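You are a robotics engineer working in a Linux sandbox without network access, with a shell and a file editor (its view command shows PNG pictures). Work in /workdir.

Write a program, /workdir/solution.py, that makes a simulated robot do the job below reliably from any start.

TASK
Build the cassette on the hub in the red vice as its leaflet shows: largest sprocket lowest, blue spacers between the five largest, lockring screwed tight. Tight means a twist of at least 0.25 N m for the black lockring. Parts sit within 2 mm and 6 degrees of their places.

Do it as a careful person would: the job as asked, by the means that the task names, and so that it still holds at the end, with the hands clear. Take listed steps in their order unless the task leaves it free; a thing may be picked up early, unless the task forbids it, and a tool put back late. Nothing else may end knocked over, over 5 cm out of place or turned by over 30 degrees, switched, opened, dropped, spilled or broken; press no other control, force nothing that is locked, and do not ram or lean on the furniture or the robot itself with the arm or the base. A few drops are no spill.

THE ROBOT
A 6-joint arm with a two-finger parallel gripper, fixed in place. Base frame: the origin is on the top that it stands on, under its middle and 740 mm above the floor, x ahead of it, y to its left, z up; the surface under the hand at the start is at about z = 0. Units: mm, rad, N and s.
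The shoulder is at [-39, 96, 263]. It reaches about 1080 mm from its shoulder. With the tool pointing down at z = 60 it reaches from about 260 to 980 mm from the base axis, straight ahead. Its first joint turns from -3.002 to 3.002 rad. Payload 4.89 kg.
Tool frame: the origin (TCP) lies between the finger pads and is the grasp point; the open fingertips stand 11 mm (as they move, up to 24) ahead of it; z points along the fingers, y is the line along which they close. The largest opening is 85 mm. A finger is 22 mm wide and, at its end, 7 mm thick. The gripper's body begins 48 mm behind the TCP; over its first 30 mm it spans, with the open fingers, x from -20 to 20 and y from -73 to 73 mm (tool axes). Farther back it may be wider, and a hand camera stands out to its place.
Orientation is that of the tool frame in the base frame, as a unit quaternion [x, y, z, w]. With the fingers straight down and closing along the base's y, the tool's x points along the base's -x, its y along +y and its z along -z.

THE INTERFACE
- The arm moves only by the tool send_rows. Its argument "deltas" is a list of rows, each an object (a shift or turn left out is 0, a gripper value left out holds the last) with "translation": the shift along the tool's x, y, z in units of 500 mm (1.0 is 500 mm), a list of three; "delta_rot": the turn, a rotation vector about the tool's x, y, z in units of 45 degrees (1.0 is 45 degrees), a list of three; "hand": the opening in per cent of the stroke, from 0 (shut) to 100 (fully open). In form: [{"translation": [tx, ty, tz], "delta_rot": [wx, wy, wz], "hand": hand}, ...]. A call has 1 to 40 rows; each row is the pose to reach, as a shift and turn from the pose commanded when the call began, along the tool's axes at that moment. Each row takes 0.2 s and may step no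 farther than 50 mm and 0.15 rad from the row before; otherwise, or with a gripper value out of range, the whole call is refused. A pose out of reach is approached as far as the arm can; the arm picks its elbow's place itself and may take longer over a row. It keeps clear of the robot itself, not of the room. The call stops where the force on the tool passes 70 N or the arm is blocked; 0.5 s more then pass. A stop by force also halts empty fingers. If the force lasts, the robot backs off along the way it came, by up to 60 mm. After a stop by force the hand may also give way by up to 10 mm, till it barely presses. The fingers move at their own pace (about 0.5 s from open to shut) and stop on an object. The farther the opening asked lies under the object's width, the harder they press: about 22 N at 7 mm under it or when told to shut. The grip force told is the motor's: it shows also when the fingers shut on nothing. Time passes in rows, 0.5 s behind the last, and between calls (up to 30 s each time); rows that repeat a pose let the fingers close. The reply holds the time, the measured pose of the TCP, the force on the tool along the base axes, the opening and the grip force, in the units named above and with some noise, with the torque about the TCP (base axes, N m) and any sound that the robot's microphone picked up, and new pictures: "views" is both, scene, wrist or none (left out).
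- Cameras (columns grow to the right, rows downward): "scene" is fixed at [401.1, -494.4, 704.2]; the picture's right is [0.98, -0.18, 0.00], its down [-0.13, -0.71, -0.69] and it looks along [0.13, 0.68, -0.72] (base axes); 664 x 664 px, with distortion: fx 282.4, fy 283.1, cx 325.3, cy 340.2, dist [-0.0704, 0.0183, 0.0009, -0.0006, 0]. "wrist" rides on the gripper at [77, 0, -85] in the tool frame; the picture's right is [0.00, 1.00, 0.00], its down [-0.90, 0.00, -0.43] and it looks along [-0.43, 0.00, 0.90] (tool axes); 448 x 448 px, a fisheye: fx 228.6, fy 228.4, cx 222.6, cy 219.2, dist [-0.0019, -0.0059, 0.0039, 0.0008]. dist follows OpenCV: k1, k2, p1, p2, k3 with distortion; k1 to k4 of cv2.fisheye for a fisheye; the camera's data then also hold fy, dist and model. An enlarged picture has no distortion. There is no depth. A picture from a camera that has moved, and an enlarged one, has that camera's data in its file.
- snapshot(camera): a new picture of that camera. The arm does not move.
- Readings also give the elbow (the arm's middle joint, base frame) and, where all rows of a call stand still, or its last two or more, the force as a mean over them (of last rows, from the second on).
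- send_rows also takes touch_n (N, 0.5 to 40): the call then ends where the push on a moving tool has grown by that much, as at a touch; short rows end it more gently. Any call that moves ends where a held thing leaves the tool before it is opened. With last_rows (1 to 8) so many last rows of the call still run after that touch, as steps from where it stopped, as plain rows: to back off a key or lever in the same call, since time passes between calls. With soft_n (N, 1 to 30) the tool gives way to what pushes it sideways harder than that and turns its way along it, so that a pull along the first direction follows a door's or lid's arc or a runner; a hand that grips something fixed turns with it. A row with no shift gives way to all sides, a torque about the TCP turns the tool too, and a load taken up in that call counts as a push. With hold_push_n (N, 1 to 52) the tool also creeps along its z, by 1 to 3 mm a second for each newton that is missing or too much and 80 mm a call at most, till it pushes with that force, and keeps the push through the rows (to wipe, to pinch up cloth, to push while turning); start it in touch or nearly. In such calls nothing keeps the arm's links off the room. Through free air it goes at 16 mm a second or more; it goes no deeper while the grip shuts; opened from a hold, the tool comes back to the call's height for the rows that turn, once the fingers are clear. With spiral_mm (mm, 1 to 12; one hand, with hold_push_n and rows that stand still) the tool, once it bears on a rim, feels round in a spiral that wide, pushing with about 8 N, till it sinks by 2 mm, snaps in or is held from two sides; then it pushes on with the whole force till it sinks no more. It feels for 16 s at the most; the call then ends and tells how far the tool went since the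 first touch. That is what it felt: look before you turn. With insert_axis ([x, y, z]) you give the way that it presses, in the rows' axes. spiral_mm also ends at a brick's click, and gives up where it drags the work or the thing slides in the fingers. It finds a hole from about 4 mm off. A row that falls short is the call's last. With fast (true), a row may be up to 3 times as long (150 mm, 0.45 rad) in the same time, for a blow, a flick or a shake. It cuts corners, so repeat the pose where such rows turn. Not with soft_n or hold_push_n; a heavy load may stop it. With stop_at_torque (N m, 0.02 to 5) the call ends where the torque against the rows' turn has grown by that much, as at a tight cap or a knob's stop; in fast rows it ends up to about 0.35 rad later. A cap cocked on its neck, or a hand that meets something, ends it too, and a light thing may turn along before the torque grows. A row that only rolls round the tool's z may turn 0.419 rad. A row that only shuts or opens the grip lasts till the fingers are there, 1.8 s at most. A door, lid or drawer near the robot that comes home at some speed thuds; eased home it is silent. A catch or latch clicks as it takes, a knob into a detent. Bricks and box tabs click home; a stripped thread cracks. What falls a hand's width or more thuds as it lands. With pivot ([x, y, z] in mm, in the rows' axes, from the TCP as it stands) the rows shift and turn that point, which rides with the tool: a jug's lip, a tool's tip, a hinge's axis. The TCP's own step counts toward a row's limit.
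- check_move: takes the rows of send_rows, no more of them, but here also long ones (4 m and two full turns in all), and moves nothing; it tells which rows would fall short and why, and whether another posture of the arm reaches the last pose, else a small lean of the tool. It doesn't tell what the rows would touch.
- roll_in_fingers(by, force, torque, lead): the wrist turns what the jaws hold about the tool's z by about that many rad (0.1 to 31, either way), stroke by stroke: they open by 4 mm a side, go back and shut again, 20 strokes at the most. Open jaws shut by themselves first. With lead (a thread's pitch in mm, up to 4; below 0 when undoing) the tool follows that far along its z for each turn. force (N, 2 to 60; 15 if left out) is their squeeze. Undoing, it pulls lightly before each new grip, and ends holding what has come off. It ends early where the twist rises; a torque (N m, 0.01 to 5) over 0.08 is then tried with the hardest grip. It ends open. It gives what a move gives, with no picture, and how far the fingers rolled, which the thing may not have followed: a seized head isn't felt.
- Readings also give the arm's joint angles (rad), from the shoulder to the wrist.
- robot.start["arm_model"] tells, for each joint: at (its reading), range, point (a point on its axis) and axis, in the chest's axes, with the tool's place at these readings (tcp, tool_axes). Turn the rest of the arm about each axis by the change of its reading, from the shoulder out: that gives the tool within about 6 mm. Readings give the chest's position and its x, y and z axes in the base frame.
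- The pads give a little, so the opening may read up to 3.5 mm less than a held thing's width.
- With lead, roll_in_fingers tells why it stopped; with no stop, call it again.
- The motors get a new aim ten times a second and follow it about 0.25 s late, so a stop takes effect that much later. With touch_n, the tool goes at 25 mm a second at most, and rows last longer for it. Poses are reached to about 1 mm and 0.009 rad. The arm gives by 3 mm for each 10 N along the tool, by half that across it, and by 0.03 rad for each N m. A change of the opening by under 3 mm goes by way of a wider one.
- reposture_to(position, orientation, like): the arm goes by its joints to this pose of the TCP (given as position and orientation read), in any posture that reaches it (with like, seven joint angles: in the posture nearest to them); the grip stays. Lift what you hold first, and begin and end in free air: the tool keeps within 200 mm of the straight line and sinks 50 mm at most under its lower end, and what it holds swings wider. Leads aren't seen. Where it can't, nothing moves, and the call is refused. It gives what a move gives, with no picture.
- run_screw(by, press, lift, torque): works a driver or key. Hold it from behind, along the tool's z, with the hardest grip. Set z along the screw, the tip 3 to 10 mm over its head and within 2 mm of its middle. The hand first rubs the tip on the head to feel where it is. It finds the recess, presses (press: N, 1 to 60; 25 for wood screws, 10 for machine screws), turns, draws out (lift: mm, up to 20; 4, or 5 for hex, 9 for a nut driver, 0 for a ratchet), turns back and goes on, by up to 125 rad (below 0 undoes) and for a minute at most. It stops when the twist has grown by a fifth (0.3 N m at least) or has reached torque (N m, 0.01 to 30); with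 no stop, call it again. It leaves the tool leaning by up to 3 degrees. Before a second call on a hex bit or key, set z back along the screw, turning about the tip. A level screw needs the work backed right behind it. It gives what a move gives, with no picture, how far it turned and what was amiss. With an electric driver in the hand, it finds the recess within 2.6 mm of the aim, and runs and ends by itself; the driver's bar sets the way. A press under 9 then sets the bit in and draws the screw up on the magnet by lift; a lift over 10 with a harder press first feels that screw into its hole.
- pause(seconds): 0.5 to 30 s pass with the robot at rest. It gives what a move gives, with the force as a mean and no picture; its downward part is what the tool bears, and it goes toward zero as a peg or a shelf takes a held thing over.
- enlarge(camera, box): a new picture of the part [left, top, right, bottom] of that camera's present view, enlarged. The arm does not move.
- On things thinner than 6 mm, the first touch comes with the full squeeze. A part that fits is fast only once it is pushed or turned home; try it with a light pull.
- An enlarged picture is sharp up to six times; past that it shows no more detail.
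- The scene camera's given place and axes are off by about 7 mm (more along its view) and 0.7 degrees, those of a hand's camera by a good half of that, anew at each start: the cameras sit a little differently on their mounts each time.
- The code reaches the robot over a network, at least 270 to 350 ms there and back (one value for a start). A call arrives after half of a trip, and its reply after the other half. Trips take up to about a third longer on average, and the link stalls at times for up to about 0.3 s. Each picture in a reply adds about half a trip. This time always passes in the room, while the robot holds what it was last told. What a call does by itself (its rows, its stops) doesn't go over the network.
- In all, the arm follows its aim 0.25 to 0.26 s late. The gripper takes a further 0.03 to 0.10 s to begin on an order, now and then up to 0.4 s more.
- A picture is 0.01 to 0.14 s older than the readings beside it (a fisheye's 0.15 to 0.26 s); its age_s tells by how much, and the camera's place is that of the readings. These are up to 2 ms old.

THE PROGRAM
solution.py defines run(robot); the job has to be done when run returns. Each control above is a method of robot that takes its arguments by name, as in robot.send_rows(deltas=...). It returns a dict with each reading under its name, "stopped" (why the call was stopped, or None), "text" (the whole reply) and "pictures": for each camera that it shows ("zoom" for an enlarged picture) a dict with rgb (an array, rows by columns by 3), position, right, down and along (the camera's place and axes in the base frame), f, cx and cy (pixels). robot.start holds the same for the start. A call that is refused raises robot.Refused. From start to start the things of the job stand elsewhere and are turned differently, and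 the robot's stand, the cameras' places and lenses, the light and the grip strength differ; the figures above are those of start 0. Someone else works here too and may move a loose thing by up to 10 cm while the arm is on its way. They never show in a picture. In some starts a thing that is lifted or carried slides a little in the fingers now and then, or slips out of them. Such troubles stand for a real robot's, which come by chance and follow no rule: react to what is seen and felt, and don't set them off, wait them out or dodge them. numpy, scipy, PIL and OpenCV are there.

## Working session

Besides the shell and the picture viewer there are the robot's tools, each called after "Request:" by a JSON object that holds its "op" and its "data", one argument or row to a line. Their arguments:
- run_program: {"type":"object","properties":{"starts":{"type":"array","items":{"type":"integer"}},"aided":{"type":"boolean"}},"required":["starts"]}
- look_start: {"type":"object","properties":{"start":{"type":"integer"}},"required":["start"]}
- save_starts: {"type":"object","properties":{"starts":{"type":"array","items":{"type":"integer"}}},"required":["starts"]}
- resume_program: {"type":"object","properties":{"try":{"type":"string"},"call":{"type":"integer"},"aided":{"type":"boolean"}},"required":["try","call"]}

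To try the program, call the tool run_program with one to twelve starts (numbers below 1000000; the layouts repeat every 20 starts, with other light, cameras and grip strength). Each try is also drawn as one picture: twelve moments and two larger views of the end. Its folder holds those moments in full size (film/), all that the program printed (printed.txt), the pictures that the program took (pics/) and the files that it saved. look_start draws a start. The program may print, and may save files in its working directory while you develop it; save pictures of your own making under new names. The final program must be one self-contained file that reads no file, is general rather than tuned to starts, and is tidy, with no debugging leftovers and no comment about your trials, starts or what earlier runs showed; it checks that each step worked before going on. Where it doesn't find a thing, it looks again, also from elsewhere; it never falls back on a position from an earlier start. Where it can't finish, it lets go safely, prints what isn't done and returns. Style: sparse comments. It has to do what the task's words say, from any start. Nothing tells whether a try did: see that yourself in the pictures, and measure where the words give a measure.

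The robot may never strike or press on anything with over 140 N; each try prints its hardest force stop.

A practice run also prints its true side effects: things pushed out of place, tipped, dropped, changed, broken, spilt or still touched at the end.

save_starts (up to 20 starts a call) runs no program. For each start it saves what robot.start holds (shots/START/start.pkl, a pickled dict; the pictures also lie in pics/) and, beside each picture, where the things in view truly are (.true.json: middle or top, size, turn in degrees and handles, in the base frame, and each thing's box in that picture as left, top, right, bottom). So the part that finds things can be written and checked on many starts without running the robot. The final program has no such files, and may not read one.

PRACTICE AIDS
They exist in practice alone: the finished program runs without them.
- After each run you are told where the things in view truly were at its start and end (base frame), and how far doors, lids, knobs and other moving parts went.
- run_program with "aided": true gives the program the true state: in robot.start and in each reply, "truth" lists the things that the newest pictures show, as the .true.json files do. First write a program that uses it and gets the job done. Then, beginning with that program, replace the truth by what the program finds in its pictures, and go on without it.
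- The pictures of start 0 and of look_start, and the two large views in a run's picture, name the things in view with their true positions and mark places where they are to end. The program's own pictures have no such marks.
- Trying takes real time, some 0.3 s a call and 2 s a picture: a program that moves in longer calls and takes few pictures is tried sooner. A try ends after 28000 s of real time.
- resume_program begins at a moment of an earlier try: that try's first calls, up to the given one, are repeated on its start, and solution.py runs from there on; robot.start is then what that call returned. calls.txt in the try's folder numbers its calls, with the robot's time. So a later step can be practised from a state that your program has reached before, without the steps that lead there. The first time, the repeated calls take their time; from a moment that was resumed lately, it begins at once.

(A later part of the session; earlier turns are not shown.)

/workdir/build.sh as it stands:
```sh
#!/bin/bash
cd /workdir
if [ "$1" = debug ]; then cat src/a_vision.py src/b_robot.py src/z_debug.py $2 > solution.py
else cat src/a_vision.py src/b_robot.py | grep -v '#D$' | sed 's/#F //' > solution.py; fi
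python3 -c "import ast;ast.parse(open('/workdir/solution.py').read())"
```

```bash
cd /workdir; cat src/a_vision.py
```

```text
"""Builds the seven-speed cassette on the hub in the red vice. Units: mm, rad, N."""
import math
from dataclasses import dataclass, replace

import cv2
import numpy as np
from scipy import ndimage as ndi
from scipy.optimize import least_squares
from scipy.spatial.transform import Rotation as Rot

UP = np.array([0.0, 0.0, 1.0])
DOWN = np.diag([-1.0, 1.0, -1.0])
SPLINE = math.tau / 9

# The hub, with heights from the top of its splines.
HUB_HEIGHT, SEAT, AXLE_TOP = 147.0, -29.4, 13.0
RAIL_TOP = 13.6
VICE = [(0, 41, 34, 12), (0, 24, 26, 42), (40, 33, 12, 34)]  # bolts, jaws and handle: middle's y, half sizes, height
THREAD_PITCH, LOCKRING_HOME = 1.05, 8.8
TOOTH = [1.0, 0.96, 0.6, 0.12, -0.69, -1.42, -2.08, -2.6, -3.12, -3.52, -3.68, -3.83, -3.9]
BENCH_TINT = np.array([-0.115, -0.12])


def wrap(angle, period=math.tau):
    return (angle + period / 2) % period - period / 2


def turn(axis, angle):
    return Rot.from_euler(axis, angle).as_matrix()


def heading(angle):
    return np.array([math.cos(angle), math.sin(angle), 0.0])


def azimuth(v):
    return math.atan2(v[1], v[0])


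def apart(a, b):
    return math.hypot(a[0] - b[0], a[1] - b[1])


@dataclass
class Pose:
    p: np.ndarray
    R: np.ndarray

    def __mul__(self, other):
        return Pose(self.p + self.R @ other.p, self.R @ other.R)

    def inverse(self):
        return Pose(-self.R.T @ self.p, self.R.T)

    def shifted(self, by):
        return Pose(self.p + by, self.R)

    def nudged(self, x):
        return Pose(self.p + x[:3], Rot.from_rotvec(x[3:6]).as_matrix() @ self.R)

    @property
    def yaw(self):
        return azimuth(self.R[:, 1]) - math.pi / 2

    @property
    def tilt(self):
        return math.acos(min(1.0, abs(self.R[2, 2])))

    @property
    def tilted(self):
        return self.tilt > 0.07

    @property
    def normal(self):
        return self.R[:, 2] if self.tilted else UP


def level(p, yaw=0.0):
    return Pose(np.array(p, float), turn('z', yaw))


def hand_down(p, yaw):
    return Pose(np.array(p, float), turn('z', yaw) @ DOWN)


# ---------------------------------------------------------------- shapes
# An outline has a row per point: place, tangent, and the depth of the wall whose foot is seen instead.

def outline(radius, angles, z=0.0, hole=False, wall=0.0):
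    def at(t):
        r = radius(t) if callable(radius) else radius
        return np.stack([r * np.cos(t), r * np.sin(t), np.full_like(t, z)], -1)
    tangent = at(angles + 0.004) - at(angles - 0.004)
    tangent /= np.linalg.norm(tangent, axis=1, keepdims=True) * (-1 if hole else 1)
    return np.column_stack([at(angles), tangent, np.full(len(angles), wall)])


def around(n):
    return (np.arange(n) + 0.5) * math.tau / n


def spline_outline(outer, inner, half_deg, hole=False):
    k = np.arange(9)[:, None] * 40.0
    rows = [outline(outer, np.radians(k + np.linspace(2 - half_deg, half_deg - 2, 5)).ravel(), hole=hole),
            outline(inner, np.radians(k + np.linspace(half_deg + 2, 38 - half_deg, 5)).ravel(), hole=hole)]
    for side in (-1, 1):
        radial = np.array([heading(t) for t in np.radians(k + side * half_deg).ravel()])
        for r in (0.35 * outer + 0.65 * inner, 0.65 * outer + 0.35 * inner):
            rows.append(np.column_stack([radial * r, radial * (side if hole else -side), np.zeros(9)]))
    return np.vstack(rows)


@dataclass(frozen=True, eq=False)
class Kind:
    """A kind of part; its origin is the middle of its top face."""
    name: str
    colour: str
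    teeth: int
    radius: float
    bore: float
    height: float
    bite: float  # how far the fingertips reach below the top face
    edges: np.ndarray

    @property
    def width(self):
        return 2 * self.radius * (math.cos(math.pi / self.teeth) if self.teeth else 1)

    @property
    def rim(self):
        return self.edges[np.hypot(self.edges[:, 0], self.edges[:, 1]) > self.bore + 1.5]

    @property
    def number(self):
        """How far from its middle a sprocket's number is printed."""
        return 12.5 + 0.55 * self.teeth

    @property
    def rest(self):
        return self.height + (0 if self.colour == 'black' else RAIL_TOP)


def sprocket(teeth, height, bite):
    pitch = 6.35 / math.sin(math.pi / teeth)

    def radius(t):
        return pitch + np.interp(np.abs((t * teeth / math.tau) % 1 - 0.5) * 24, np.arange(13), TOOTH)
    edges = np.vstack([outline(radius, around(teeth * 12)), spline_outline(17.42, 16.28, 12, hole=True)])
    return Kind(f'{teeth}-tooth sprocket', 'grey', teeth, pitch + 1, 16.8, height, bite, edges)


def face_down(kind, plate, collar):
    """The shape of a part that lies on its face, with the collar of its underside uppermost."""
    edges, rise = kind.edges.copy(), kind.height - plate
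    edges[np.hypot(edges[:, 0], edges[:, 1]) < kind.bore + 1.5, 2] = rise
    return replace(kind, height=plate, edges=np.vstack([edges, outline(collar, around(120), rise, wall=rise)]))


SPACER = Kind('spacer', 'blue', 0, 20.78, 17.6, 3.15, 8.0,
              np.vstack([outline(20.78, around(120), wall=3.15), outline(17.6, around(80), hole=True, wall=3.15)]))
LOCKRING = Kind('lockring', 'black', 0, 20.4, 11.1, 13.0, 8.0,
                np.vstack([outline(lambda t: 20.25 + 0.22 * np.cos(24 * t), around(168), wall=7.6),
                           outline(11.12, around(60), hole=True, wall=np.nan)]))
STACK = [sprocket(18, 1.85, 8.0), SPACER, sprocket(17, 1.85, 8.0), SPACER, sprocket(16, 1.85, 8.0), SPACER,
         sprocket(15, 1.85, 8.0), SPACER, sprocket(14, 1.85, 8.0), sprocket(13, 5.0, 8.0), sprocket(12, 5.0, 6.8)]
FACE_DOWN = {LOCKRING: face_down(LOCKRING, 7.6, 13.2), **{kind: face_down(kind, 1.85, 20.4) for kind in STACK[-2:]}}
KINDS = list(dict.fromkeys(STACK)) + [LOCKRING]  #D
HUB_EDGES = np.vstack([spline_outline(17.08, 16.02, 8), outline(28.9, around(90), z=-34.4)])


# ---------------------------------------------------------------- pictures

def project(pic, points):
    d = np.asarray(points, float) - pic['position']
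    x, y, z = d @ pic['right'], d @ pic['down'], d @ pic['along']
    k = pic.get('dist')
    if pic.get('model') == 'fisheye':
        r = np.hypot(x, y) + 1e-12
        t = np.arctan2(r, z)
        s = t * (1 + k[0] * t ** 2 + k[1] * t ** 4 + k[2] * t ** 6 + k[3] * t ** 8) / r
        u, v = x * s, y * s
    else:
        u, v = x / np.maximum(z, 1), y / np.maximum(z, 1)
        if k is not None:
            r2 = u * u + v * v
            s = 1 + k[0] * r2 + k[1] * r2 ** 2 + k[4] * r2 ** 3
            u, v = (u * s + 2 * k[2] * u * v + k[3] * (r2 + 2 * u * u),
                    v * s + k[2] * (r2 + 2 * v * v) + 2 * k[3] * u * v)
    return np.stack([pic['cx'] + pic['f'] * u, pic['cy'] + pic.get('fy', pic['f']) * v], -1)


def seen_from(pic, camera):
    return dict(pic, position=camera.p, right=camera.R[:, 0], down=camera.R[:, 1], along=camera.R[:, 2])


def camera_of(pic):
    axes = np.array([pic['right'], pic['down'], pic['along']]).T
    return Pose(np.array(pic['position'], float), Rot.from_matrix(axes).as_matrix())


def pixels(pic, uv):
    uv = uv.clip(-9, 9999).astype(np.float32)
    return cv2.remap(pic['rgb'].astype(np.float32), uv[..., 0], uv[..., 1], cv2.INTER_LINEAR,
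                     borderMode=cv2.BORDER_REPLICATE)


def in_view(pic, uv, margin=0):
    h, w = pic['rgb'].shape[:2]
    return (uv.min(-1) > margin) & (uv[..., 0] < w - 1 - margin) & (uv[..., 1] < h - 1 - margin)


def sample(pic, points):
    uv = project(pic, points)
    d = points - pic['position']
    return pixels(pic, uv), in_view(pic, uv) & (d @ pic['along'] > 0.5 * np.linalg.norm(d, axis=-1))


def grid(plane, half, step):
    g = np.arange(-round(half / step), round(half / step) + 1) * step
    return plane.p + g[None, :, None] * plane.R[:, 0] + g[:, None, None] * plane.R[:, 1]


def disc(radius):
    return cv2.getStructuringElement(cv2.MORPH_ELLIPSE, (2 * radius + 1, 2 * radius + 1))


def chroma(rgb):
    log = np.log(rgb + 6.0)
    return log[..., [0, 2]] - log[..., [1]]


def white_point(rgb, ok):
    """The camera's colour cast, taken from the green bench."""
    c = chroma(rgb)
    bench = ok & (c[..., 0] < -0.04) & (c.sum(-1) < -0.13) & (rgb[..., 1] > 40)
    return np.median(c[bench], axis=0) - BENCH_TINT if bench.sum() > 200 else np.zeros(2)


def colours(rgb, ok, white):
    """How much each pixel looks like each material, from 0 to 1."""
    def ramp(x, zero, one):
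        return np.clip((x - zero) / (one - zero), 0, 1)
    a, b = np.moveaxis(chroma(rgb) - white, -1, 0)
    green, warm, light = -(a + b) / 2, (a - b) / 2, rgb.mean(-1)
    bench = (green > 0.06) & (np.abs(warm) < 0.09)
    wood = (a > 0.1) & (b < -0.75 * a)
    ground = ok & (bench | wood)
    light = light / (np.median(light[ground]) if ground.sum() > 50 else 110.0)
    plain = ramp(np.abs(warm), 0.14, 0.08)
    maps = dict(bench=bench, wood=wood, red=(a > 0.22) & (b > -0.42 * a),
                grey=plain * ramp(green, 0.085, 0.04) * ramp(light, 0.55, 0.75),
                paper=plain * ramp(green, 0.085, 0.04) * ramp(light, 1.0, 1.2),
                blue=ramp(-warm, 0.03, 0.13),
                black=plain * ramp(green, 0.11, 0.06) * ramp(light, 1.5, 0.65))
    return {name: (m * ok).astype(np.float32) for name, m in maps.items()}


def polar(radius, step):
    n = int(radius / step)
    y, x = np.mgrid[-n:n + 1, -n:n + 1] * step
    return np.hypot(x, y), np.arctan2(y, x)


def correlate(image, kernel):
    return cv2.filter2D(image.astype(np.float32), -1, kernel.astype(np.float32), borderType=cv2.BORDER_CONSTANT)


def band_mean(image, step, inner, outer):
    r, _ = polar(outer, step)
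    band = (r >= inner) & (r <= outer)
    return correlate(image, band / band.sum())


def teeth_score(image, step, kind):
    """How much of the pattern round each point repeats as often as this sprocket's teeth."""
    r, t = polar(kind.radius, step)
    band = np.clip(2 - abs(r - kind.radius + 2.5), 0, 1)
    band /= band.sum()
    wave = band * np.exp(1j * kind.teeth * t)
    wave -= band * wave.sum()
    power = (correlate(image, wave.real) ** 2 + correlate(image, wave.imag) ** 2).sum(-1)
    spread = correlate((image ** 2).sum(-1), band) - (correlate(image, band) ** 2).sum(-1)
    return np.sqrt(2 * power / (spread.clip(0) + 0.15))


def circle_score(image, step, radius):
    """How well the edges at this distance from each point run round it."""
    image = cv2.GaussianBlur(image, (0, 0), 0.6 / step)
    slope = (cv2.Sobel(image, -1, 1, 0) + 1j * cv2.Sobel(image, -1, 0, 1)) / (8 * step)
    run = (slope ** 2).sum(-1) / ((abs(slope) ** 2).sum(-1) + 0.03)
    r, t = polar(radius + 2, step)
    band = np.exp(-0.5 * ((r - radius) / 0.6) ** 2)
    band /= band.sum()
    return correlate(run.real, band * np.cos(2 * t)) + correlate(run.imag, band * np.sin(2 * t))


def part_score(rgb, maps, step, kind):
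    """Near 1 where a part of this kind lies centred."""
    image = np.sqrt(rgb + 4)
    if kind.teeth:
        return teeth_score(image, step, kind)
    like = maps[kind.colour]
    ring = (band_mean(like, step, kind.bore + 0.5, kind.radius - 0.5)
            - 0.6 * band_mean(like, step, kind.radius + 1.5, kind.radius + 7)
            - 0.3 * band_mean(like, step, 0.3 * kind.bore, kind.bore - 2.5))
    circles = np.minimum(circle_score(image, step, kind.radius), circle_score(image, step, kind.bore))
    return np.sqrt(ring.clip(0) * circles.clip(0.05))


def plate_score(maps, step, kind):
    """Near 1 where a grey plate with a bore lies, even so aslant that its teeth don't show their rhythm."""
    bands = ((19, kind.radius - 5), (0, 11), (kind.radius + 6, kind.radius + 12))
    face, bore, beside = (band_mean(maps['grey'], step, *band) for band in bands)
    return face - bore - beside


def peaks(score, points, spacing, floor, count):
    score, found = score.copy(), []
    while len(found) < count and score.max() > floor:
        at = points[np.unravel_index(score.argmax(), score.shape)]
        found.append((float(score.max()), at))
        score[np.linalg.norm(points - at, axis=-1) < spacing] = floor
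    return found


def vice_guesses(pic):
    """Red things on the bench, the ones between wooden trays first."""
    points = grid(level([0, 0, 15]), 1000, 4)
    rgb, ok = sample(pic, points)
    r = np.hypot(points[..., 0], points[..., 1])
    ok &= (r > 250) & (r < 1000)
    c = colours(rgb, ok, white_point(rgb, ok))
    red, bench, wood = (cv2.blur(c[m], (n, n)) for m, n in (('red', 21), ('bench', 51), ('wood', 91)))
    found = []
    for score, at in peaks(np.sqrt(red.clip(0)) * bench * (0.02 + wood), points, 120, 2e-3, 3):
        near = (c['red'] > 0) & (np.linalg.norm(points - at, axis=-1) < 80)
        found.append((score, points[near].mean(0)))
    return found


def hub_top(pic, near, search):
    """The black body inside its bright flange."""
    points = grid(level(near), search + 22, 0.5)
    rgb, ok = sample(pic, points)
    light = np.log(rgb.mean(-1) + 5)
    contrast = np.minimum(band_mean(light, 0.5, 17.5, 21), band_mean(light, 0.5, 0, 5))
    contrast = (contrast - band_mean(light, 0.5, 10, 15.5)) * (band_mean(ok.astype(np.float32), 0.5, 0, 21) > 0.99)
    found = peaks(contrast, points, 30, 0.3, 1)
    return found[0][1] if found else None


def vice_angle(pic, hub, white):
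    """The direction of the vice's base plate, to a quarter turn."""
    points = grid(level([hub[0], hub[1], 5]), 70, 0.5)
    red = cv2.morphologyEx(colours(*sample(pic, points), white)['red'], cv2.MORPH_OPEN, disc(2)) > 0
    if red.sum() < 400:
        return None
    return math.radians(cv2.minAreaRect(points[red][:, :2].astype(np.float32))[2])


# ---------------------------------------------------------------- outline fitting

def placed(edges, pose):
    return edges[:, :3] @ pose.R.T + pose.p


def find_edges(pic, edges, pose, reach):
    """The outline's points in view, the picture's edges nearest to them, and the edges' normals."""
    edges = edges.copy()
    eye = pose.R.T @ (pic['position'] - pose.p) - edges[:, :3]
    facing = eye[:, 0] * edges[:, 4] - eye[:, 1] * edges[:, 3] > 0
    edges[facing, 2] -= edges[facing, 6]
    edges = edges[np.isfinite(edges[:, 2])]
    points = placed(edges, pose)
    uv = project(pic, points)
    t = project(pic, points + 0.1 * edges[:, 3:6] @ pose.R.T) - uv
    normal = np.stack([t[:, 1], -t[:, 0]], -1) / np.linalg.norm(t, axis=1, keepdims=True).clip(1e-9)
    s = np.arange(-reach - 3, reach + 3.1, 0.5)
    slope = ndi.gaussian_filter1d(np.sqrt(pixels(pic, uv[:, None] + normal[:, None] * s[:, None]) + 4), 1.6, 1, 1)
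    light = slope.mean(-1)
    strength = np.sqrt(light ** 2 + 3 * ((slope - light[..., None]) ** 2).sum(-1))
    peak = strength * (strength >= ndi.maximum_filter1d(strength, 3, 1)) * (np.abs(s) <= reach)
    k = (peak * np.exp(-0.5 * (s / reach) ** 2)).argmax(1).clip(1, len(s) - 2)
    i = np.arange(len(k))
    a, b, c = strength[i, k - 1], strength[i, k], strength[i, k + 1]
    offset = s[k] + 0.25 * (a - c) / np.minimum(a - 2 * b + c, -1e-6)
    ok = (peak[i, k] > 0.05) & in_view(pic, uv, 3)
    return edges[ok], (uv + normal * offset[:, None])[ok], normal[ok], len(edges)


def misfit(pic, pose, match):
    edges, found, normal, _ = match
    return ((project(pic, placed(edges, pose)) - found) * normal).sum(1)


def fit(pic, edges, pose, reaches=(10, 7, 4, 3, 2), free=(0, 1, 2, 3, 4, 5)):
    """The pose that lays an outline on the picture, and the share of the outline that then lies on edges."""
    free = list(free)
    scale = np.array([1, 1, 1, 0.04, 0.04, 0.04])[free]

    def moved(x):
        step = np.zeros(6)
        step[free] = x * scale
        return pose.nudged(step)
    for reach in reaches:
        match = find_edges(pic, edges, pose, reach) if len(edges) >= 25 else [[]]
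        if len(match[0]) < 25:
            return pose, 0.0
        pose = moved(least_squares(lambda x: np.r_[misfit(pic, moved(x), match), 0.05 * x], np.zeros(len(free)),
                                   loss='cauchy', f_scale=reach / 5, max_nfev=8).x)
    return pose, float((np.abs(misfit(pic, pose, match)) < 0.8).sum() / match[3])


def tooth_phase(pic, kind, plane):
    """The turn about the plane's axis at which a sprocket has a gap or a tooth."""
    t = around(720)
    r = (kind.radius - np.linspace(0.5, 4.5, 7))[:, None, None]
    points = plane.p + r * (np.cos(t)[:, None] * plane.R[:, 0] + np.sin(t)[:, None] * plane.R[:, 1])
    wave = np.exp(1j * kind.teeth * t) @ np.sqrt(sample(pic, points)[0] + 4).mean(0)
    return np.angle((wave ** 2).sum()) / (2 * kind.teeth)


def index_sprocket(pic, kind, pose):
    """Of the turns that lay the teeth alike, the one that also fits the lugs and the printed number."""
    def score(p):
        bore = kind.edges[kind.teeth * 12:]
        lugs = (np.abs(misfit(pic, p, find_edges(pic, bore, p, 3))) < 1.2).sum() / len(bore)
        patch = grid(p * level([0, -kind.number, 0]), 1.6, 0.2)
        light = np.log(sample(pic, patch)[0].mean(-1) + 5)
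        return lugs + 0.5 * min(light.std(), 0.25)
    return max((pose * level([0, 0, 0], k * math.tau / kind.teeth) for k in range(kind.teeth)), key=score)


def best(fits):
    return max(fits, key=lambda found: found[1])


def fit_sprocket(pic, kind, guess):
    phase = tooth_phase(pic, kind, guess)
    pose, quality = best(fit(pic, kind.rim, guess * level([0, 0, 0], phase + t), (14, 10, 7, 4, 3))
                         for t in (0, math.pi / kind.teeth))
    if quality < 0.3:
        return pose, 0.0
    return fit(pic, kind.edges, index_sprocket(pic, kind, pose), (3, 2))


def fit_ring(pic, kind, guess):
    starts = [fit(pic, kind.edges, guess, reaches, free)[0]
              for reaches, free in (((8, 5), (0, 1)), ((12, 8, 5), (0, 1, 2)), ((16, 12, 8, 5), (0, 1, 2, 3, 4)))]
    turns = (0.0, 0.087, 0.175) if kind is not SPACER else (0.0,)
    return best(fit(pic, kind.edges, pose * level([0, 0, 0], t), (4, 3, 2)) for pose in starts for t in turns)


def match_part(pic, kind, plane, white, search):
    """Finds a part near a plane's origin and about level with it: its pose and how well it fits."""
    points = grid(plane, kind.radius + search + 8, 0.5)
    rgb, ok = sample(pic, points)
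    score = part_score(rgb, colours(rgb, ok, white), 0.5, kind) * (np.linalg.norm(points - plane.p, axis=-1) <= search)
    found = plane, 0.0
    for _, centre in peaks(score, points, 3, 0.1, 3):
        if found[1] < 0.7:
            found = best([found, (fit_sprocket if kind.teeth else fit_ring)(pic, kind, Pose(centre, plane.R))])
    return found


def ink(pic, kind, pose):
    """How much darker than the steel beside them the darkest fine strokes on a sprocket's face are."""
    points = np.array([placed(outline(kind.number + r, around(720)), pose) for r in np.linspace(-1.2, 1.2, 7)])
    light = ndi.uniform_filter1d(np.log(sample(pic, points)[0].mean(-1) + 5), 3, 1, mode='wrap')
    strokes = (ndi.grey_closing(light, (1, 21), mode='wrap') - light).mean(0)
    strokes = ndi.uniform_filter1d(strokes, 15, mode='wrap')
    return float(strokes.max() - np.median(strokes))


def upside_down(pic, kind, pose):
    """Whether a part shows its collar or, if it is a plain sprocket, shows no number."""
    if kind in FACE_DOWN:
        collar = FACE_DOWN[kind].edges[len(kind.edges):]
        share = max(fit(pic, collar, pose.shifted(z * pose.normal), (3, 2), (0, 1, 2))[1] for z in (-1, 0, 1))
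        dbg("  collar", share)  #D
        return share > 0.45
    if kind.teeth: dbg('  ink', ink(pic, kind, pose))  #D
    return kind is not SPACER and ink(pic, kind, pose) < 0.1


def rail_direction(pic, pose, kind, white):
    """Which way the tray's rails run under a part; None where there are none."""
    points = grid(level([pose.p[0], pose.p[1], RAIL_TOP]), kind.radius + 18, 0.5)
    rgb, ok = sample(pic, points)
    wood = cv2.erode(colours(rgb, ok, white)['wood'], disc(4)) > 0
    if wood.mean() < 0.1:
        return None
    light = cv2.GaussianBlur(np.log(rgb.mean(-1) + 5), (0, 0), 1)
    slope = cv2.Sobel(light, -1, 1, 0) + 1j * cv2.Sobel(light, -1, 0, 1)
    across = np.angle((slope[wood] ** 2).sum()) / 2
    aside = np.average((points[wood] - pose.p) @ heading(across), weights=abs(slope[wood]) ** 2 + 1e-9)
    dbg('  aside', aside)  #D
    return across + math.pi / 2 if abs(aside) < 16 else None


def calibrate(views, hub, mount):
    """The hub's pose and the camera's true mount, from (picture, tool pose, matched edges) of several views."""
    def poses(x):
        return hub.nudged(np.r_[x[:3], 0, 0, x[3]]), mount.nudged(x[4:10])

    def residuals(x):
        h, m = poses(x)
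        jitter = x[10:].reshape(-1, 3)
        rows = [misfit(seen_from(pic, (tool * m).shifted(j)), h, match) for (pic, tool, match), j in zip(views, jitter)]
        return np.concatenate(rows + [x[4:7] / 8, x[7:10] / 0.014, x[10:] / 0.3])
    scale = np.r_[1, 1, 1, 0.02, 1, 1, 1, 0.01, 0.01, 0.01, np.full(3 * len(views), 0.3)]
    x = least_squares(residuals, np.zeros(len(scale)), x_scale=scale, max_nfev=30).x
    return *poses(x), float(np.abs(x[10:]).max())
```

```bash
cd /workdir; ./build.sh; awk 'length>120' solution.py | wc -l; grep -n "dbg\|mark(\|keep(\|#D\|#F\|KINDS" solution.py; python3 -m pyflakes solution.py 2>&1 | head; wc -l solution.py; cp solution.py tmp/clean_041.py; cp -r src tmp/src_041
```

```text
0
python3.13: No module named pyflakes
1229 solution.py
```

Request:
{"op": "run_program", "data": {
  "starts": [4000,4001,4002,4003,4004,4005,4006,4007,4008,4009,4010,4011]
}}

```text
start 4000: the program ran to its end; ended at 585 s after 278 calls; force stops 0; side effects: none; picture: runs/041_start4000/film.png
truly, at the start (base frame, mm): eighteen-tooth sprocket middle [395.0, 68.0, 15.0], turned -13.0 degrees; sprocket spacer middle [788.0, 268.0, 15.0], turned -3.0 degrees; seventeen-tooth sprocket middle [419.0, 170.0, 15.0], turned -13.0 degrees; sprocket spacer middle [865.0, 119.0, 15.0], turned -3.0 degrees; sixteen-tooth sprocket middle [443.0, 270.0, 15.0], turned -13.0 degrees; sprocket spacer middle [869.0, 194.0, 15.0], turned -3.0 degrees; fifteen-tooth sprocket middle [492.0, 45.0, 15.0], turned -13.0 degrees; sprocket spacer middle [873.0, 269.0, 15.0], turned -3.0 degrees; fourteen-tooth sprocket middle [517.0, 147.0, 15.0], turned -13.0 degrees; thirteen-tooth sprocket middle [540.0, 247.0, 16.0], turned -13.0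 degrees; twelve-tooth sprocket middle [781.0, 133.0, 16.0], turned -3.0 degrees; black lockring middle [755.0, 385.0, 7.0], turned 18.0 degrees
truly, at the end (base frame, mm): eighteen-tooth sprocket middle [650.0, 258.0, 119.0], turned 0.0 degrees; seventeen-tooth sprocket middle [649.0, 258.0, 124.0], turned 0.0 degrees; sixteen-tooth sprocket middle [650.0, 257.0, 129.0], turned 0.0 degrees; fifteen-tooth sprocket middle [649.0, 258.0, 134.0], turned 0.0 degrees; fourteen-tooth sprocket middle [649.0, 257.0, 139.0], turned -1.0 degrees; thirteen-tooth sprocket middle [649.0, 257.0, 142.0], turned 1.0 degrees; twelve-tooth sprocket middle [649.0, 258.0, 147.0], turned 0.0 degrees; black lockring middle [649.0, 258.0, 150.0], turned -138.0 degrees; spacer rest middle [827.0, 196.0, 7.0], turned -3.0 degrees; sprocket rest middle [468.0, 159.0, 7.0], turned -13.0 degrees; leaflet middle [550.0, 533.0, 133.0], turned 1.0 degrees; valve core box middle [984.0, 173.0, 12.0], turned -5.0 degrees; gear ring middle [279.0, 258.0, 15.0], turned 0.0 degrees; ball ring middle [279.0, 348.0, 8.0], turned 0.0 degrees; planet cage middle [279.0, 168.0, 14.0], turned 0.0 degrees; puncture kit middle [989.0, 73.0, 11.0], turned 86.0 degrees
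The cassette is built and its lockring is tight.

start 4001: the program ran to its end; ended at 574 s after 277 calls; force stops 0; side effects: none; picture: runs/041_start4001/film.png
truly, at the start (base frame, mm): eighteen-tooth sprocket middle [204.0, 382.0, 15.0], turned 44.0 degrees; sprocket spacer middle [370.0, 753.0, 15.0], turned 46.0 degrees; seventeen-tooth sprocket middle [131.0, 458.0, 15.0], turned 44.0 degrees; sprocket spacer middle [534.0, 713.0, 15.0], turned 46.0 degrees; sixteen-tooth sprocket middle [60.0, 533.0, 15.0], turned 44.0 degrees; sprocket spacer middle [480.0, 765.0, 15.0], turned 46.0 degrees; fifteen-tooth sprocket middle [276.0, 451.0, 15.0], turned 44.0 degrees; sprocket spacer middle [426.0, 818.0, 15.0], turned 46.0 degrees; fourteen-tooth sprocket middle [204.0, 527.0, 15.0], turned 44.0 degrees; thirteen-tooth sprocket middle [133.0, 601.0, 16.0], turned 44.0 degrees; twelve-tooth sprocket middle [467.0, 659.0, 16.0], turned 46.0 degrees; black lockring middle [273.0, 748.0, 7.0], turned 42.0 degrees
truly, at the end (base frame, mm): eighteen-tooth sprocket middle [277.0, 642.0, 119.0], turned 45.0 degrees; seventeen-tooth sprocket middle [277.0, 642.0, 124.0], turned 45.0 degrees; sixteen-tooth sprocket middle [276.0, 642.0, 129.0], turned 45.0 degrees; fifteen-tooth sprocket middle [277.0, 642.0, 134.0], turned 45.0 degrees; fourteen-tooth sprocket middle [276.0, 642.0, 139.0], turned 45.0 degrees; thirteen-tooth sprocket middle [276.0, 642.0, 142.0], turned 45.0 degrees; twelve-tooth sprocket middle [276.0, 642.0, 147.0], turned 45.0 degrees; black lockring middle [277.0, 642.0, 150.0], turned 177.0 degrees; sprocket rest middle [168.0, 492.0, 7.0], turned 44.0 degrees; spacer rest middle [450.0, 735.0, 7.0],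 turned 46.0 degrees; leaflet middle [123.0, 869.0, 133.0], turned 48.0 degrees; valve core box middle [573.0, 819.0, 12.0], turned 40.0 degrees; gear ring middle [15.0, 380.0, 15.0], turned 45.0 degrees; ball ring middle [-49.0, 444.0, 8.0], turned 45.0 degrees; planet cage middle [79.0, 316.0, 14.0], turned 45.0 degrees; puncture kit middle [648.0, 752.0, 11.0], turned 131.0 degrees
The cassette is built and its lockring is tight.

start 4002: the program ran to its end; ended at 577 s after 283 calls; force stops 0; side effects: none; picture: runs/041_start4002/film.png
truly, at the start (base frame, mm): eighteen-tooth sprocket middle [249.0, 405.0, 15.0], turned 45.0 degrees; sprocket spacer middle [383.0, 676.0, 15.0], turned 18.0 degrees; seventeen-tooth sprocket middle [174.0, 479.0, 15.0], turned 45.0 degrees; sprocket spacer middle [509.0, 565.0, 15.0], turned 18.0 degrees; sixteen-tooth sprocket middle [101.0, 551.0, 15.0], turned 45.0 degrees; sprocket spacer middle [486.0, 636.0, 15.0], turned 18.0 degrees; fifteen-tooth sprocket middle [319.0, 476.0, 15.0], turned 45.0 degrees; sprocket spacer middle [462.0, 707.0, 15.0], turned 18.0 degrees; fourteen-tooth sprocket middle [245.0, 550.0, 15.0], turned 45.0 degrees; thirteen-tooth sprocket middle [171.0, 622.0, 16.0], turned 45.0 degrees; twelve-tooth sprocket middle [425.0, 547.0, 16.0], turned 18.0 degrees; black lockring middle [324.0, 764.0, 7.0], turned 107.0 degrees; sprocket rest middle [210.0, 514.0, 7.0], turned 45.0 degrees; spacer rest middle [445.0, 623.0, 7.0], turned 18.0 degrees
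truly, at the end (base frame, mm): eighteen-tooth sprocket middle [276.0, 642.0, 119.0], turned 45.0 degrees; seventeen-tooth sprocket middle [277.0, 642.0, 124.0], turned 45.0 degrees; sixteen-tooth sprocket middle [277.0, 642.0, 129.0], turned 45.0 degrees; fifteen-tooth sprocket middle [277.0, 642.0, 134.0], turned 45.0 degrees; fourteen-tooth sprocket middle [277.0, 642.0, 139.0], turned 46.0 degrees; thirteen-tooth sprocket middle [277.0, 642.0, 142.0], turned 44.0 degrees; twelve-tooth sprocket middle [277.0, 641.0, 147.0], turned 45.0 degrees; black lockring middle [277.0, 642.0, 150.0], turned -9.0 degrees; sprocket rest middle [210.0, 514.0, 7.0], turned 45.0 degrees; spacer rest middle [445.0, 623.0, 7.0], turned 18.0 degrees; leaflet middle [76.0, 842.0, 133.0], turned 45.0 degrees; valve core box middle [574.0, 819.0, 12.0], turned 40.0 degrees; gear ring middle [15.0, 380.0, 15.0], turned 45.0 degrees; ball ring middle [-49.0, 444.0, 8.0], turned 45.0 degrees; planet cage middle [79.0, 316.0, 14.0], turned 45.0 degrees; puncture kit middle [648.0, 751.0, 11.0], turned 131.0 degrees
The cassette is built and its lockring is tight.

start 4003: the program ran to its end; ended at 605 s after 280 calls; force stops 0; side effects: none; picture: runs/041_start4003/film.png
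truly, at the start (base frame, mm): eighteen-tooth sprocket middle [378.0, 108.0, 15.0], turned -1.0 degrees; sprocket spacer middle [740.0, 321.0, 16.0], turned 8.0 degrees; seventeen-tooth sprocket middle [380.0, 212.0, 15.0], turned -1.0 degrees; sprocket spacer middle [846.0, 190.0, 16.0], turned 8.0 degrees; sixteen-tooth sprocket middle [381.0, 315.0, 15.0], turned -1.0 degrees; sprocket spacer middle [835.0, 264.0, 16.0], turned 8.0 degrees; fifteen-tooth sprocket middle [478.0, 106.0, 15.0], turned -1.0 degrees; sprocket spacer middle [824.0, 339.0, 16.0], turned 8.0 degrees; fourteen-tooth sprocket middle [480.0, 211.0, 15.0], turned -1.0 degrees; thirteen-tooth sprocket middle [481.0, 314.0, 16.0], turned -1.0 degrees; twelve-tooth sprocket middle [760.0, 188.0, 16.0], turned 8.0 degrees; black lockring middle [658.0, 393.0, 7.0], turned 27.0 degrees
truly, at the end (base frame, mm): eighteen-tooth sprocket middle [599.0, 308.0, 119.0], turned 0.0 degrees; seventeen-tooth sprocket middle [599.0, 308.0, 124.0], turned 0.0 degrees; sixteen-tooth sprocket middle [598.0, 308.0, 129.0], turned 0.0 degrees; fifteen-tooth sprocket middle [599.0, 308.0, 134.0], turned 0.0 degrees; fourteen-tooth sprocket middle [599.0, 308.0, 139.0], turned 0.0 degrees; thirteen-tooth sprocket middle [599.0, 308.0, 142.0], turned 0.0 degrees; twelve-tooth sprocket middle [599.0, 309.0, 147.0], turned 0.0 degrees; black lockring middle [599.0, 308.0, 150.0], turned 164.0 degrees; sprocket rest middle [430.0, 212.0, 7.0], turned -1.0 degrees; spacer rest middle [793.0, 258.0, 7.0], turned 8.0 degrees; leaflet middle [470.0, 570.0, 133.0], turned 0.0 degrees; valve core box middle [934.0, 223.0, 12.0], turned -5.0 degrees; gear ring middle [229.0, 308.0, 15.0], turned 0.0 degrees; ball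 ring middle [229.0, 398.0, 8.0], turned 0.0 degrees; planet cage middle [229.0, 218.0, 14.0], turned 0.0 degrees; puncture kit middle [939.0, 123.0, 11.0], turned 86.0 degrees
The cassette is built and its lockring is tight.

start 4004: the program ran to its end; ended at 556 s after 276 calls; force stops 0; side effects: none; picture: runs/041_start4004/film.png
truly, at the start (base frame, mm): eighteen-tooth sprocket middle [318.0, 403.0, 15.0], turned 67.0 degrees; sprocket spacer middle [382.0, 718.0, 15.0], turned 23.0 degrees; seventeen-tooth sprocket middle [222.0, 445.0, 15.0], turned 67.0 degrees; sprocket spacer middle [516.0, 618.0, 15.0], turned 23.0 degrees; sixteen-tooth sprocket middle [127.0, 485.0, 15.0], turned 67.0 degrees; sprocket spacer middle [487.0, 687.0, 15.0], turned 23.0 degrees; fifteen-tooth sprocket middle [357.0, 495.0, 15.0], turned 67.0 degrees; sprocket spacer middle [458.0, 756.0, 15.0], turned 23.0 degrees; fourteen-tooth sprocket middle [261.0, 537.0, 15.0], turned 67.0 degrees; thirteen-tooth sprocket middle [166.0, 577.0, 16.0], turned 67.0 degrees; twelve-tooth sprocket middle [434.0, 594.0, 16.0], turned 23.0 degrees; black lockring middle [315.0, 822.0, 7.0], turned -50.0 degrees
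truly, at the end (base frame, mm): eighteen-tooth sprocket middle [276.0, 642.0, 119.0], turned 46.0 degrees; seventeen-tooth sprocket middle [277.0, 642.0, 124.0], turned 45.0 degrees; sixteen-tooth sprocket middle [277.0, 642.0, 129.0], turned 45.0 degrees; fifteen-tooth sprocket middle [277.0, 642.0, 134.0], turned 45.0 degrees; fourteen-tooth sprocket middle [277.0, 642.0, 139.0], turned 46.0 degrees; thirteen-tooth sprocket middle [276.0, 642.0, 142.0], turned 45.0 degrees; twelve-tooth sprocket middle [277.0, 642.0, 147.0], turned 45.0 degrees; black lockring middle [277.0, 642.0, 150.0], turned -141.0 degrees; sprocket rest middle [241.0, 491.0, 7.0], turned 67.0 degrees; spacer rest middle [448.0, 670.0, 7.0], turned 23.0 degrees; leaflet middle [46.0, 817.0, 133.0], turned 44.0 degrees; valve core box middle [573.0, 819.0, 12.0], turned 40.0 degrees; gear ring middle [15.0, 380.0, 15.0], turned 45.0 degrees; ball ring middle [-49.0, 444.0, 8.0], turned 45.0 degrees; planet cage middle [79.0, 316.0, 14.0], turned 45.0 degrees; puncture kit middle [648.0, 752.0, 11.0], turned 131.0 degrees
The cassette is built and its lockring is tight.

start 4005: the program ran to its end; ended at 656 s after 294 calls; force stops 0; side effects: none; picture: runs/041_start4005/film.png
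truly, at the start (base frame, mm): eighteen-tooth sprocket middle [338.0, 154.0, 15.0], turned -2.0 degrees; sprocket spacer middle [727.0, 274.0, 15.0], turned -35.0 degrees; seventeen-tooth sprocket middle [342.0, 259.0, 15.0], turned -2.0 degrees; sprocket spacer middle [714.0, 106.0, 15.0], turned -35.0 degrees; sixteen-tooth sprocket middle [345.0, 362.0, 15.0], turned -2.0 degrees; sprocket spacer middle [757.0, 167.0, 15.0], turned -35.0 degrees; fifteen-tooth sprocket middle [438.0, 151.0, 15.0], turned -2.0 degrees; sprocket spacer middle [800.0, 229.0, 15.0], turned -35.0 degrees; fourteen-tooth sprocket middle [442.0, 256.0, 15.0], turned -2.0 degrees; thirteen-tooth sprocket middle [445.0, 359.0, 16.0], turned -2.0 degrees; twelve-tooth sprocket middle [650.0, 163.0, 16.0], turned -35.0 degrees; black lockring middle [685.0, 399.0, 7.0], turned 33.0 degrees; leaflet middle [521.0, 547.0, 133.0], turned 0.0 degrees; ball ring middle [180.0, 348.0, 8.0], turned 0.0 degrees; leaflet middle [-25.0, 542.0, 133.0], turned 0.0 degrees; large ball cage middle [85.0, 383.0, 3.0], turned 0.0 degrees
truly, at the end (base frame, mm): eighteen-tooth sprocket middle [550.0, 257.0, 119.0], turned 0.0 degrees; seventeen-tooth sprocket middle [550.0, 258.0, 124.0], turned 0.0 degrees; sixteen-tooth sprocket middle [550.0, 257.0, 129.0], turned 1.0 degrees; fifteen-tooth sprocket middle [550.0, 258.0, 134.0], turned 0.0 degrees; fourteen-tooth sprocket middle [550.0, 258.0, 139.0], turned -1.0 degrees; thirteen-tooth sprocket middle [550.0, 258.0, 142.0], turned 0.0 degrees; twelve-tooth sprocket middle [550.0, 258.0, 147.0], turned 0.0 degrees; black lockring middle [550.0, 258.0, 150.0], turned 152.0 degrees; sprocket rest middle [392.0, 258.0, 7.0], turned -2.0 degrees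; spacer rest middle [722.0, 192.0, 7.0], turned -35.0 degrees; leaflet middle [521.0, 547.0, 133.0], turned 0.0 degrees; valve core box middle [885.0, 173.0, 12.0], turned -5.0 degrees; gear ring middle [180.0, 258.0, 15.0], turned 0.0 degrees; ball ring middle [180.0, 348.0, 8.0], turned 0.0 degrees; planet cage middle [180.0, 168.0, 14.0], turned 0.0 degrees; puncture kit middle [890.0, 73.0, 11.0], turned 86.0 degrees
The cassette is built and its lockring is tight.

start 4006: the program ran to its end; ended at 561 s after 278 calls; force stops 0; side effects: none; picture: runs/041_start4006/film.png
truly, at the start (base frame, mm): eighteen-tooth sprocket middle [472.0, 91.0, 15.0], turned 13.0 degrees; sprocket spacer middle [674.0, 180.0, 15.0], turned 17.0 degrees; seventeen-tooth sprocket middle [449.0, 194.0, 15.0], turned 13.0 degrees; sprocket spacer middle [798.0, 67.0, 15.0], turned 17.0 degrees; sixteen-tooth sprocket middle [427.0, 294.0, 15.0], turned 13.0 degrees; sprocket spacer middle [776.0, 139.0, 15.0], turned 17.0 degrees; fifteen-tooth sprocket middle [569.0, 113.0, 15.0], turned 13.0 degrees; sprocket spacer middle [754.0, 210.0, 15.0], turned 17.0 degrees; fourteen-tooth sprocket middle [547.0, 215.0, 15.0], turned 13.0 degrees; thirteen-tooth sprocket middle [524.0, 316.0, 16.0], turned 13.0 degrees; twelve-tooth sprocket middle [714.0, 51.0, 16.0], turned 17.0 degrees; black lockring middle [791.0, 313.0, 7.0], turned -19.0 degrees
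truly, at the end (base frame, mm): eighteen-tooth sprocket middle [650.0, 257.0, 119.0], turned 1.0 degrees; seventeen-tooth sprocket middle [650.0, 257.0, 124.0], turned 0.0 degrees; sixteen-tooth sprocket middle [650.0, 258.0, 129.0], turned 0.0 degrees; fifteen-tooth sprocket middle [650.0, 258.0, 134.0], turned 0.0 degrees; fourteen-tooth sprocket middle [650.0, 258.0, 139.0], turned 0.0 degrees; thirteen-tooth sprocket middle [650.0, 258.0, 142.0], turned 0.0 degrees; twelve-tooth sprocket middle [650.0, 258.0, 147.0], turned 0.0 degrees; black lockring middle [650.0, 258.0, 150.0], turned 162.0 degrees; spacer rest middle [736.0, 126.0, 7.0], turned 17.0 degrees; sprocket rest middle [498.0, 205.0, 7.0], turned 13.0 degrees; leaflet middle [634.0, 521.0, 133.0], turned 2.0 degrees; valve core box middle [985.0, 173.0, 12.0], turned -5.0 degrees; gear ring middle [280.0, 258.0, 15.0], turned 0.0 degrees; ball ring middle [280.0, 348.0, 8.0], turned 0.0 degrees; planet cage middle [280.0, 168.0, 14.0], turned 0.0 degrees; puncture kit middle [990.0, 73.0, 11.0], turned 86.0 degrees
The cassette is built and its lockring is tight.

start 4007: the program ran to its end; ended at 618 s after 284 calls; force stops 0; side effects: none; picture: runs/041_start4007/film.png
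truly, at the start (base frame, mm): eighteen-tooth sprocket middle [365.0, 197.0, 15.0], turned 12.0 degrees; sprocket spacer middle [728.0, 318.0, 16.0], turned -18.0 degrees; seventeen-tooth sprocket middle [343.0, 300.0, 15.0], turned 12.0 degrees; sprocket spacer middle [763.0, 154.0, 16.0], turned -18.0 degrees; sixteen-tooth sprocket middle [322.0, 401.0, 15.0], turned 12.0 degrees; sprocket spacer middle [787.0, 225.0, 16.0], turned -18.0 degrees; fifteen-tooth sprocket middle [462.0, 217.0, 15.0], turned 12.0 degrees; sprocket spacer middle [810.0, 297.0, 16.0], turned -18.0 degrees; fourteen-tooth sprocket middle [441.0, 320.0, 15.0], turned 12.0 degrees; thirteen-tooth sprocket middle [420.0, 421.0, 16.0], turned 12.0 degrees; twelve-tooth sprocket middle [686.0, 190.0, 16.0], turned -18.0 degrees; black lockring middle [775.0, 435.0, 7.0], turned -6.0 degrees; leaflet middle [25.0, 592.0, 133.0], turned 0.0 degrees; ball ring middle [230.0, 398.0, 8.0], turned 0.0 degrees; large ball cage middle [135.0, 433.0, 3.0], turned 0.0 degrees; sliding clutch middle [135.0, 358.0, 4.0], turned 0.0 degrees
truly, at the end (base frame, mm): eighteen-tooth sprocket middle [600.0, 308.0, 119.0], turned 0.0 degrees; seventeen-tooth sprocket middle [600.0, 307.0, 124.0], turned 0.0 degrees; sixteen-tooth sprocket middle [600.0, 308.0, 129.0], turned -1.0 degrees; fifteen-tooth sprocket middle [600.0, 308.0, 134.0], turned -2.0 degrees; fourteen-tooth sprocket middle [600.0, 308.0, 139.0], turned -2.0 degrees; thirteen-tooth sprocket middle [600.0, 308.0, 142.0], turned -1.0 degrees; twelve-tooth sprocket middle [600.0, 308.0, 147.0], turned 1.0 degrees; black lockring middle [600.0, 308.0, 150.0], turned -77.0 degrees; spacer rest middle [746.0, 239.0, 7.0], turned -18.0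 degrees; sprocket rest middle [392.0, 310.0, 7.0], turned 12.0 degrees; leaflet middle [597.0, 587.0, 133.0], turned -1.0 degrees; valve core box middle [935.0, 223.0, 12.0], turned -5.0 degrees; gear ring middle [230.0, 308.0, 15.0], turned 0.0 degrees; ball ring middle [230.0, 398.0, 8.0], turned 0.0 degrees; planet cage middle [230.0, 218.0, 14.0], turned 0.0 degrees; puncture kit middle [940.0, 123.0, 11.0], turned 86.0 degrees
The cassette is built and its lockring is tight.

start 4008: the program ran to its end; ended at 587 s after 279 calls; force stops 0; side effects: none; picture: runs/041_start4008/film.png
truly, at the start (base frame, mm): eighteen-tooth sprocket middle [431.0, 27.0, 15.0], turned 27.0 degrees; sprocket spacer middle [746.0, 269.0, 16.0], turned -16.0 degrees; seventeen-tooth sprocket middle [383.0, 120.0, 15.0], turned 27.0 degrees; sprocket spacer middle [789.0, 107.0, 16.0], turned -16.0 degrees; sixteen-tooth sprocket middle [336.0, 212.0, 15.0], turned 27.0 degrees; sprocket spacer middle [809.0, 179.0, 16.0], turned -16.0 degrees; fifteen-tooth sprocket middle [520.0, 72.0, 15.0], turned 27.0 degrees; sprocket spacer middle [829.0, 251.0, 16.0], turned -16.0 degrees; fourteen-tooth sprocket middle [472.0, 166.0, 15.0], turned 27.0 degrees; thirteen-tooth sprocket middle [425.0, 258.0, 16.0], turned 27.0 degrees; twelve-tooth sprocket middle [710.0, 139.0, 16.0], turned -16.0 degrees; black lockring middle [717.0, 359.0, 7.0], turned 15.0 degrees; sprocket rest middle [427.0, 143.0, 7.0], turned 27.0 degrees; planet cage middle [229.0, 168.0, 14.0], turned 0.0 degrees; gear ring middle [229.0, 258.0, 15.0], turned 0.0 degrees; ball ring middle [229.0, 348.0, 8.0], turned 0.0 degrees
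truly, at the end (base frame, mm): eighteen-tooth sprocket middle [599.0, 258.0, 119.0], turned 0.0 degrees; seventeen-tooth sprocket middle [599.0, 258.0, 124.0], turned 0.0 degrees; sixteen-tooth sprocket middle [599.0, 258.0, 129.0], turned -1.0 degrees; fifteen-tooth sprocket middle [599.0, 258.0, 134.0], turned 1.0 degrees; fourteen-tooth sprocket middle [599.0, 258.0, 139.0], turned 0.0 degrees; thirteen-tooth sprocket middle [599.0, 258.0, 142.0], turned 0.0 degrees; twelve-tooth sprocket middle [599.0, 258.0, 147.0], turned -2.0 degrees; black lockring middle [599.0, 258.0, 150.0], turned -131.0 degrees; spacer rest middle [768.0, 190.0, 7.0], turned -16.0 degrees; sprocket rest middle [427.0, 143.0, 7.0], turned 27.0 degrees; leaflet middle [699.0, 535.0, 133.0], turned 5.0 degrees; valve core box middle [934.0, 173.0, 12.0], turned -5.0 degrees; gear ring middle [229.0, 258.0, 15.0], turned 0.0 degrees; ball ring middle [229.0, 348.0, 8.0], turned 0.0 degrees; planet cage middle [229.0, 168.0, 14.0], turned 0.0 degrees; puncture kit middle [939.0, 73.0, 11.0], turned 86.0 degrees
The cassette is built and its lockring is tight.

start 4009: the program ran to its end; ended at 579 s after 286 calls; force stops 0; side effects: none; picture: runs/041_start4009/film.png
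truly, at the start (base frame, mm): eighteen-tooth sprocket middle [278.0, 225.0, 15.0], turned -23.0 degrees; sprocket spacer middle [670.0, 267.0, 15.0], turned 9.0 degrees; seventeen-tooth sprocket middle [319.0, 322.0, 15.0], turned -23.0 degrees; sprocket spacer middle [776.0, 136.0, 15.0], turned 9.0 degrees; sixteen-tooth sprocket middle [359.0, 416.0, 15.0], turned -23.0 degrees; sprocket spacer middle [764.0, 211.0, 15.0], turned 9.0 degrees; fifteen-tooth sprocket middle [370.0, 186.0, 15.0], turned -23.0 degrees; sprocket spacer middle [753.0, 285.0, 15.0], turned 9.0 degrees; fourteen-tooth sprocket middle [411.0, 282.0, 15.0], turned -23.0 degrees; thirteen-tooth sprocket middle [451.0, 377.0, 16.0], turned -23.0 degrees; twelve-tooth sprocket middle [690.0, 134.0, 16.0], turned 9.0 degrees; black lockring middle [688.0, 447.0, 7.0], turned 16.0 degrees
truly, at the end (base frame, mm): eighteen-tooth sprocket middle [550.0, 307.0, 119.0], turned 0.0 degrees; seventeen-tooth sprocket middle [550.0, 308.0, 124.0], turned 0.0 degrees; sixteen-tooth sprocket middle [550.0, 308.0, 129.0], turned 0.0 degrees; fifteen-tooth sprocket middle [550.0, 308.0, 134.0], turned -1.0 degrees; fourteen-tooth sprocket middle [550.0, 308.0, 139.0], turned 0.0 degrees; thirteen-tooth sprocket middle [550.0, 308.0, 142.0], turned -1.0 degrees; twelve-tooth sprocket middle [550.0, 308.0, 147.0], turned 0.0 degrees; black lockring middle [550.0, 308.0, 150.0], turned -102.0 degrees; sprocket rest middle [365.0, 302.0, 7.0], turned -23.0 degrees; spacer rest middle [722.0, 204.0, 7.0], turned 9.0 degrees; leaflet middle [636.0, 600.0, 133.0], turned -1.0 degrees; valve core box middle [885.0, 223.0, 12.0], turned -5.0 degrees; gear ring middle [180.0, 308.0, 15.0], turned 0.0 degrees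; ball ring middle [180.0, 398.0, 8.0], turned 0.0 degrees; planet cage middle [180.0, 218.0, 14.0], turned 0.0 degrees; puncture kit middle [890.0, 123.0, 11.0], turned 86.0 degrees
The cassette is built and its lockring is tight.

start 4010: the program ran to its end; ended at 593 s after 283 calls; force stops 0; side effects: none; picture: runs/041_start4010/film.png
truly, at the start (base frame, mm): eighteen-tooth sprocket middle [391.0, 112.0, 15.0], turned -16.0 degrees; sprocket spacer middle [788.0, 276.0, 15.0], turned 9.0 degrees; seventeen-tooth sprocket middle [420.0, 213.0, 15.0], turned -16.0 degrees; sprocket spacer middle [896.0, 146.0, 15.0], turned 9.0 degrees; sixteen-tooth sprocket middle [448.0, 312.0, 15.0], turned -16.0 degrees; sprocket spacer middle [884.0, 220.0, 15.0], turned 9.0 degrees; fifteen-tooth sprocket middle [487.0, 85.0, 15.0], turned -16.0 degrees; sprocket spacer middle [872.0, 294.0, 15.0], turned 9.0 degrees; fourteen-tooth sprocket middle [516.0, 186.0, 15.0], turned -16.0 degrees; thirteen-tooth sprocket middle [544.0, 285.0, 16.0], turned -16.0 degrees; twelve-tooth sprocket middle [810.0, 143.0, 16.0], turned 9.0 degrees; black lockring middle [771.0, 369.0, 7.0], turned -14.0 degrees; sprocket rest middle [468.0, 200.0, 7.0], turned -16.0 degrees
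truly, at the end (base frame, mm): eighteen-tooth sprocket middle [649.0, 259.0, 119.0], turned 0.0 degrees; seventeen-tooth sprocket middle [649.0, 258.0, 124.0], turned 0.0 degrees; sixteen-tooth sprocket middle [650.0, 258.0, 129.0], turned 0.0 degrees; fifteen-tooth sprocket middle [649.0, 258.0, 134.0], turned 0.0 degrees; fourteen-tooth sprocket middle [649.0, 258.0, 139.0], turned 0.0 degrees; thirteen-tooth sprocket middle [649.0, 258.0, 142.0], turned 0.0 degrees; twelve-tooth sprocket middle [649.0, 258.0, 147.0], turned 0.0 degrees; black lockring middle [649.0, 258.0, 150.0], turned -134.0 degrees; sprocket rest middle [468.0, 200.0, 7.0], turned -16.0 degrees; spacer rest middle [842.0, 214.0, 7.0], turned 9.0 degrees; leaflet middle [685.0, 526.0, 133.0], turned 1.0 degrees; valve core box middle [984.0, 173.0, 12.0], turned -5.0 degrees; gear ring middle [279.0, 258.0, 15.0], turned 0.0 degrees; ball ring middle [279.0, 348.0, 8.0], turned 0.0 degrees; planet cage middle [279.0, 168.0, 14.0], turned 0.0 degrees; puncture kit middle [989.0, 73.0, 11.0], turned 86.0 degrees
The cassette is built and its lockring is tight.

start 4011: the program ran to its end; ended at 581 s after 284 calls; force stops 0; side effects: none; picture: runs/041_start4011/film.png
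truly, at the start (base frame, mm): eighteen-tooth sprocket middle [347.0, 146.0, 15.0], turned 3.0 degrees; sprocket spacer middle [779.0, 270.0, 16.0], turned -34.0 degrees; seventeen-tooth sprocket middle [342.0, 251.0, 15.0], turned 3.0 degrees; sprocket spacer middle [767.0, 102.0, 16.0], turned -34.0 degrees; sixteen-tooth sprocket middle [336.0, 354.0, 15.0], turned 3.0 degrees; sprocket spacer middle [809.0, 164.0, 16.0], turned -34.0 degrees; fifteen-tooth sprocket middle [447.0, 152.0, 15.0], turned 3.0 degrees; sprocket spacer middle [852.0, 226.0, 16.0], turned -34.0 degrees; fourteen-tooth sprocket middle [441.0, 257.0, 15.0], turned 3.0 degrees; thirteen-tooth sprocket middle [436.0, 360.0, 16.0], turned 3.0 degrees; twelve-tooth sprocket middle [702.0, 158.0, 16.0], turned -34.0 degrees; black lockring middle [672.0, 383.0, 7.0], turned 162.0 degrees
truly, at the end (base frame, mm): eighteen-tooth sprocket middle [599.0, 258.0, 119.0], turned 0.0 degrees; seventeen-tooth sprocket middle [599.0, 258.0, 124.0], turned 0.0 degrees; sixteen-tooth sprocket middle [599.0, 258.0, 129.0], turned -1.0 degrees; fifteen-tooth sprocket middle [599.0, 258.0, 134.0], turned 1.0 degrees; fourteen-tooth sprocket middle [599.0, 259.0, 139.0], turned 0.0 degrees; thirteen-tooth sprocket middle [599.0, 258.0, 142.0], turned 0.0 degrees; twelve-tooth sprocket middle [599.0, 258.0, 147.0], turned 0.0 degrees; black lockring middle [599.0, 258.0, 150.0], turned -72.0 degrees; spacer rest middle [774.0, 188.0, 7.0], turned -34.0 degrees; sprocket rest middle [392.0, 254.0, 7.0], turned 3.0 degrees; leaflet middle [602.0, 538.0, 133.0], turned 0.0 degrees; valve core box middle [934.0, 173.0, 12.0], turned -5.0 degrees; gear ring middle [229.0, 258.0, 15.0], turned 0.0 degrees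; ball ring middle [229.0, 348.0, 8.0], turned 0.0 degrees; planet cage middle [229.0, 168.0, 14.0], turned 0.0 degrees; puncture kit middle [939.0, 73.0, 11.0], turned 86.0 degrees
The cassette is built and its lockring is tight.
```

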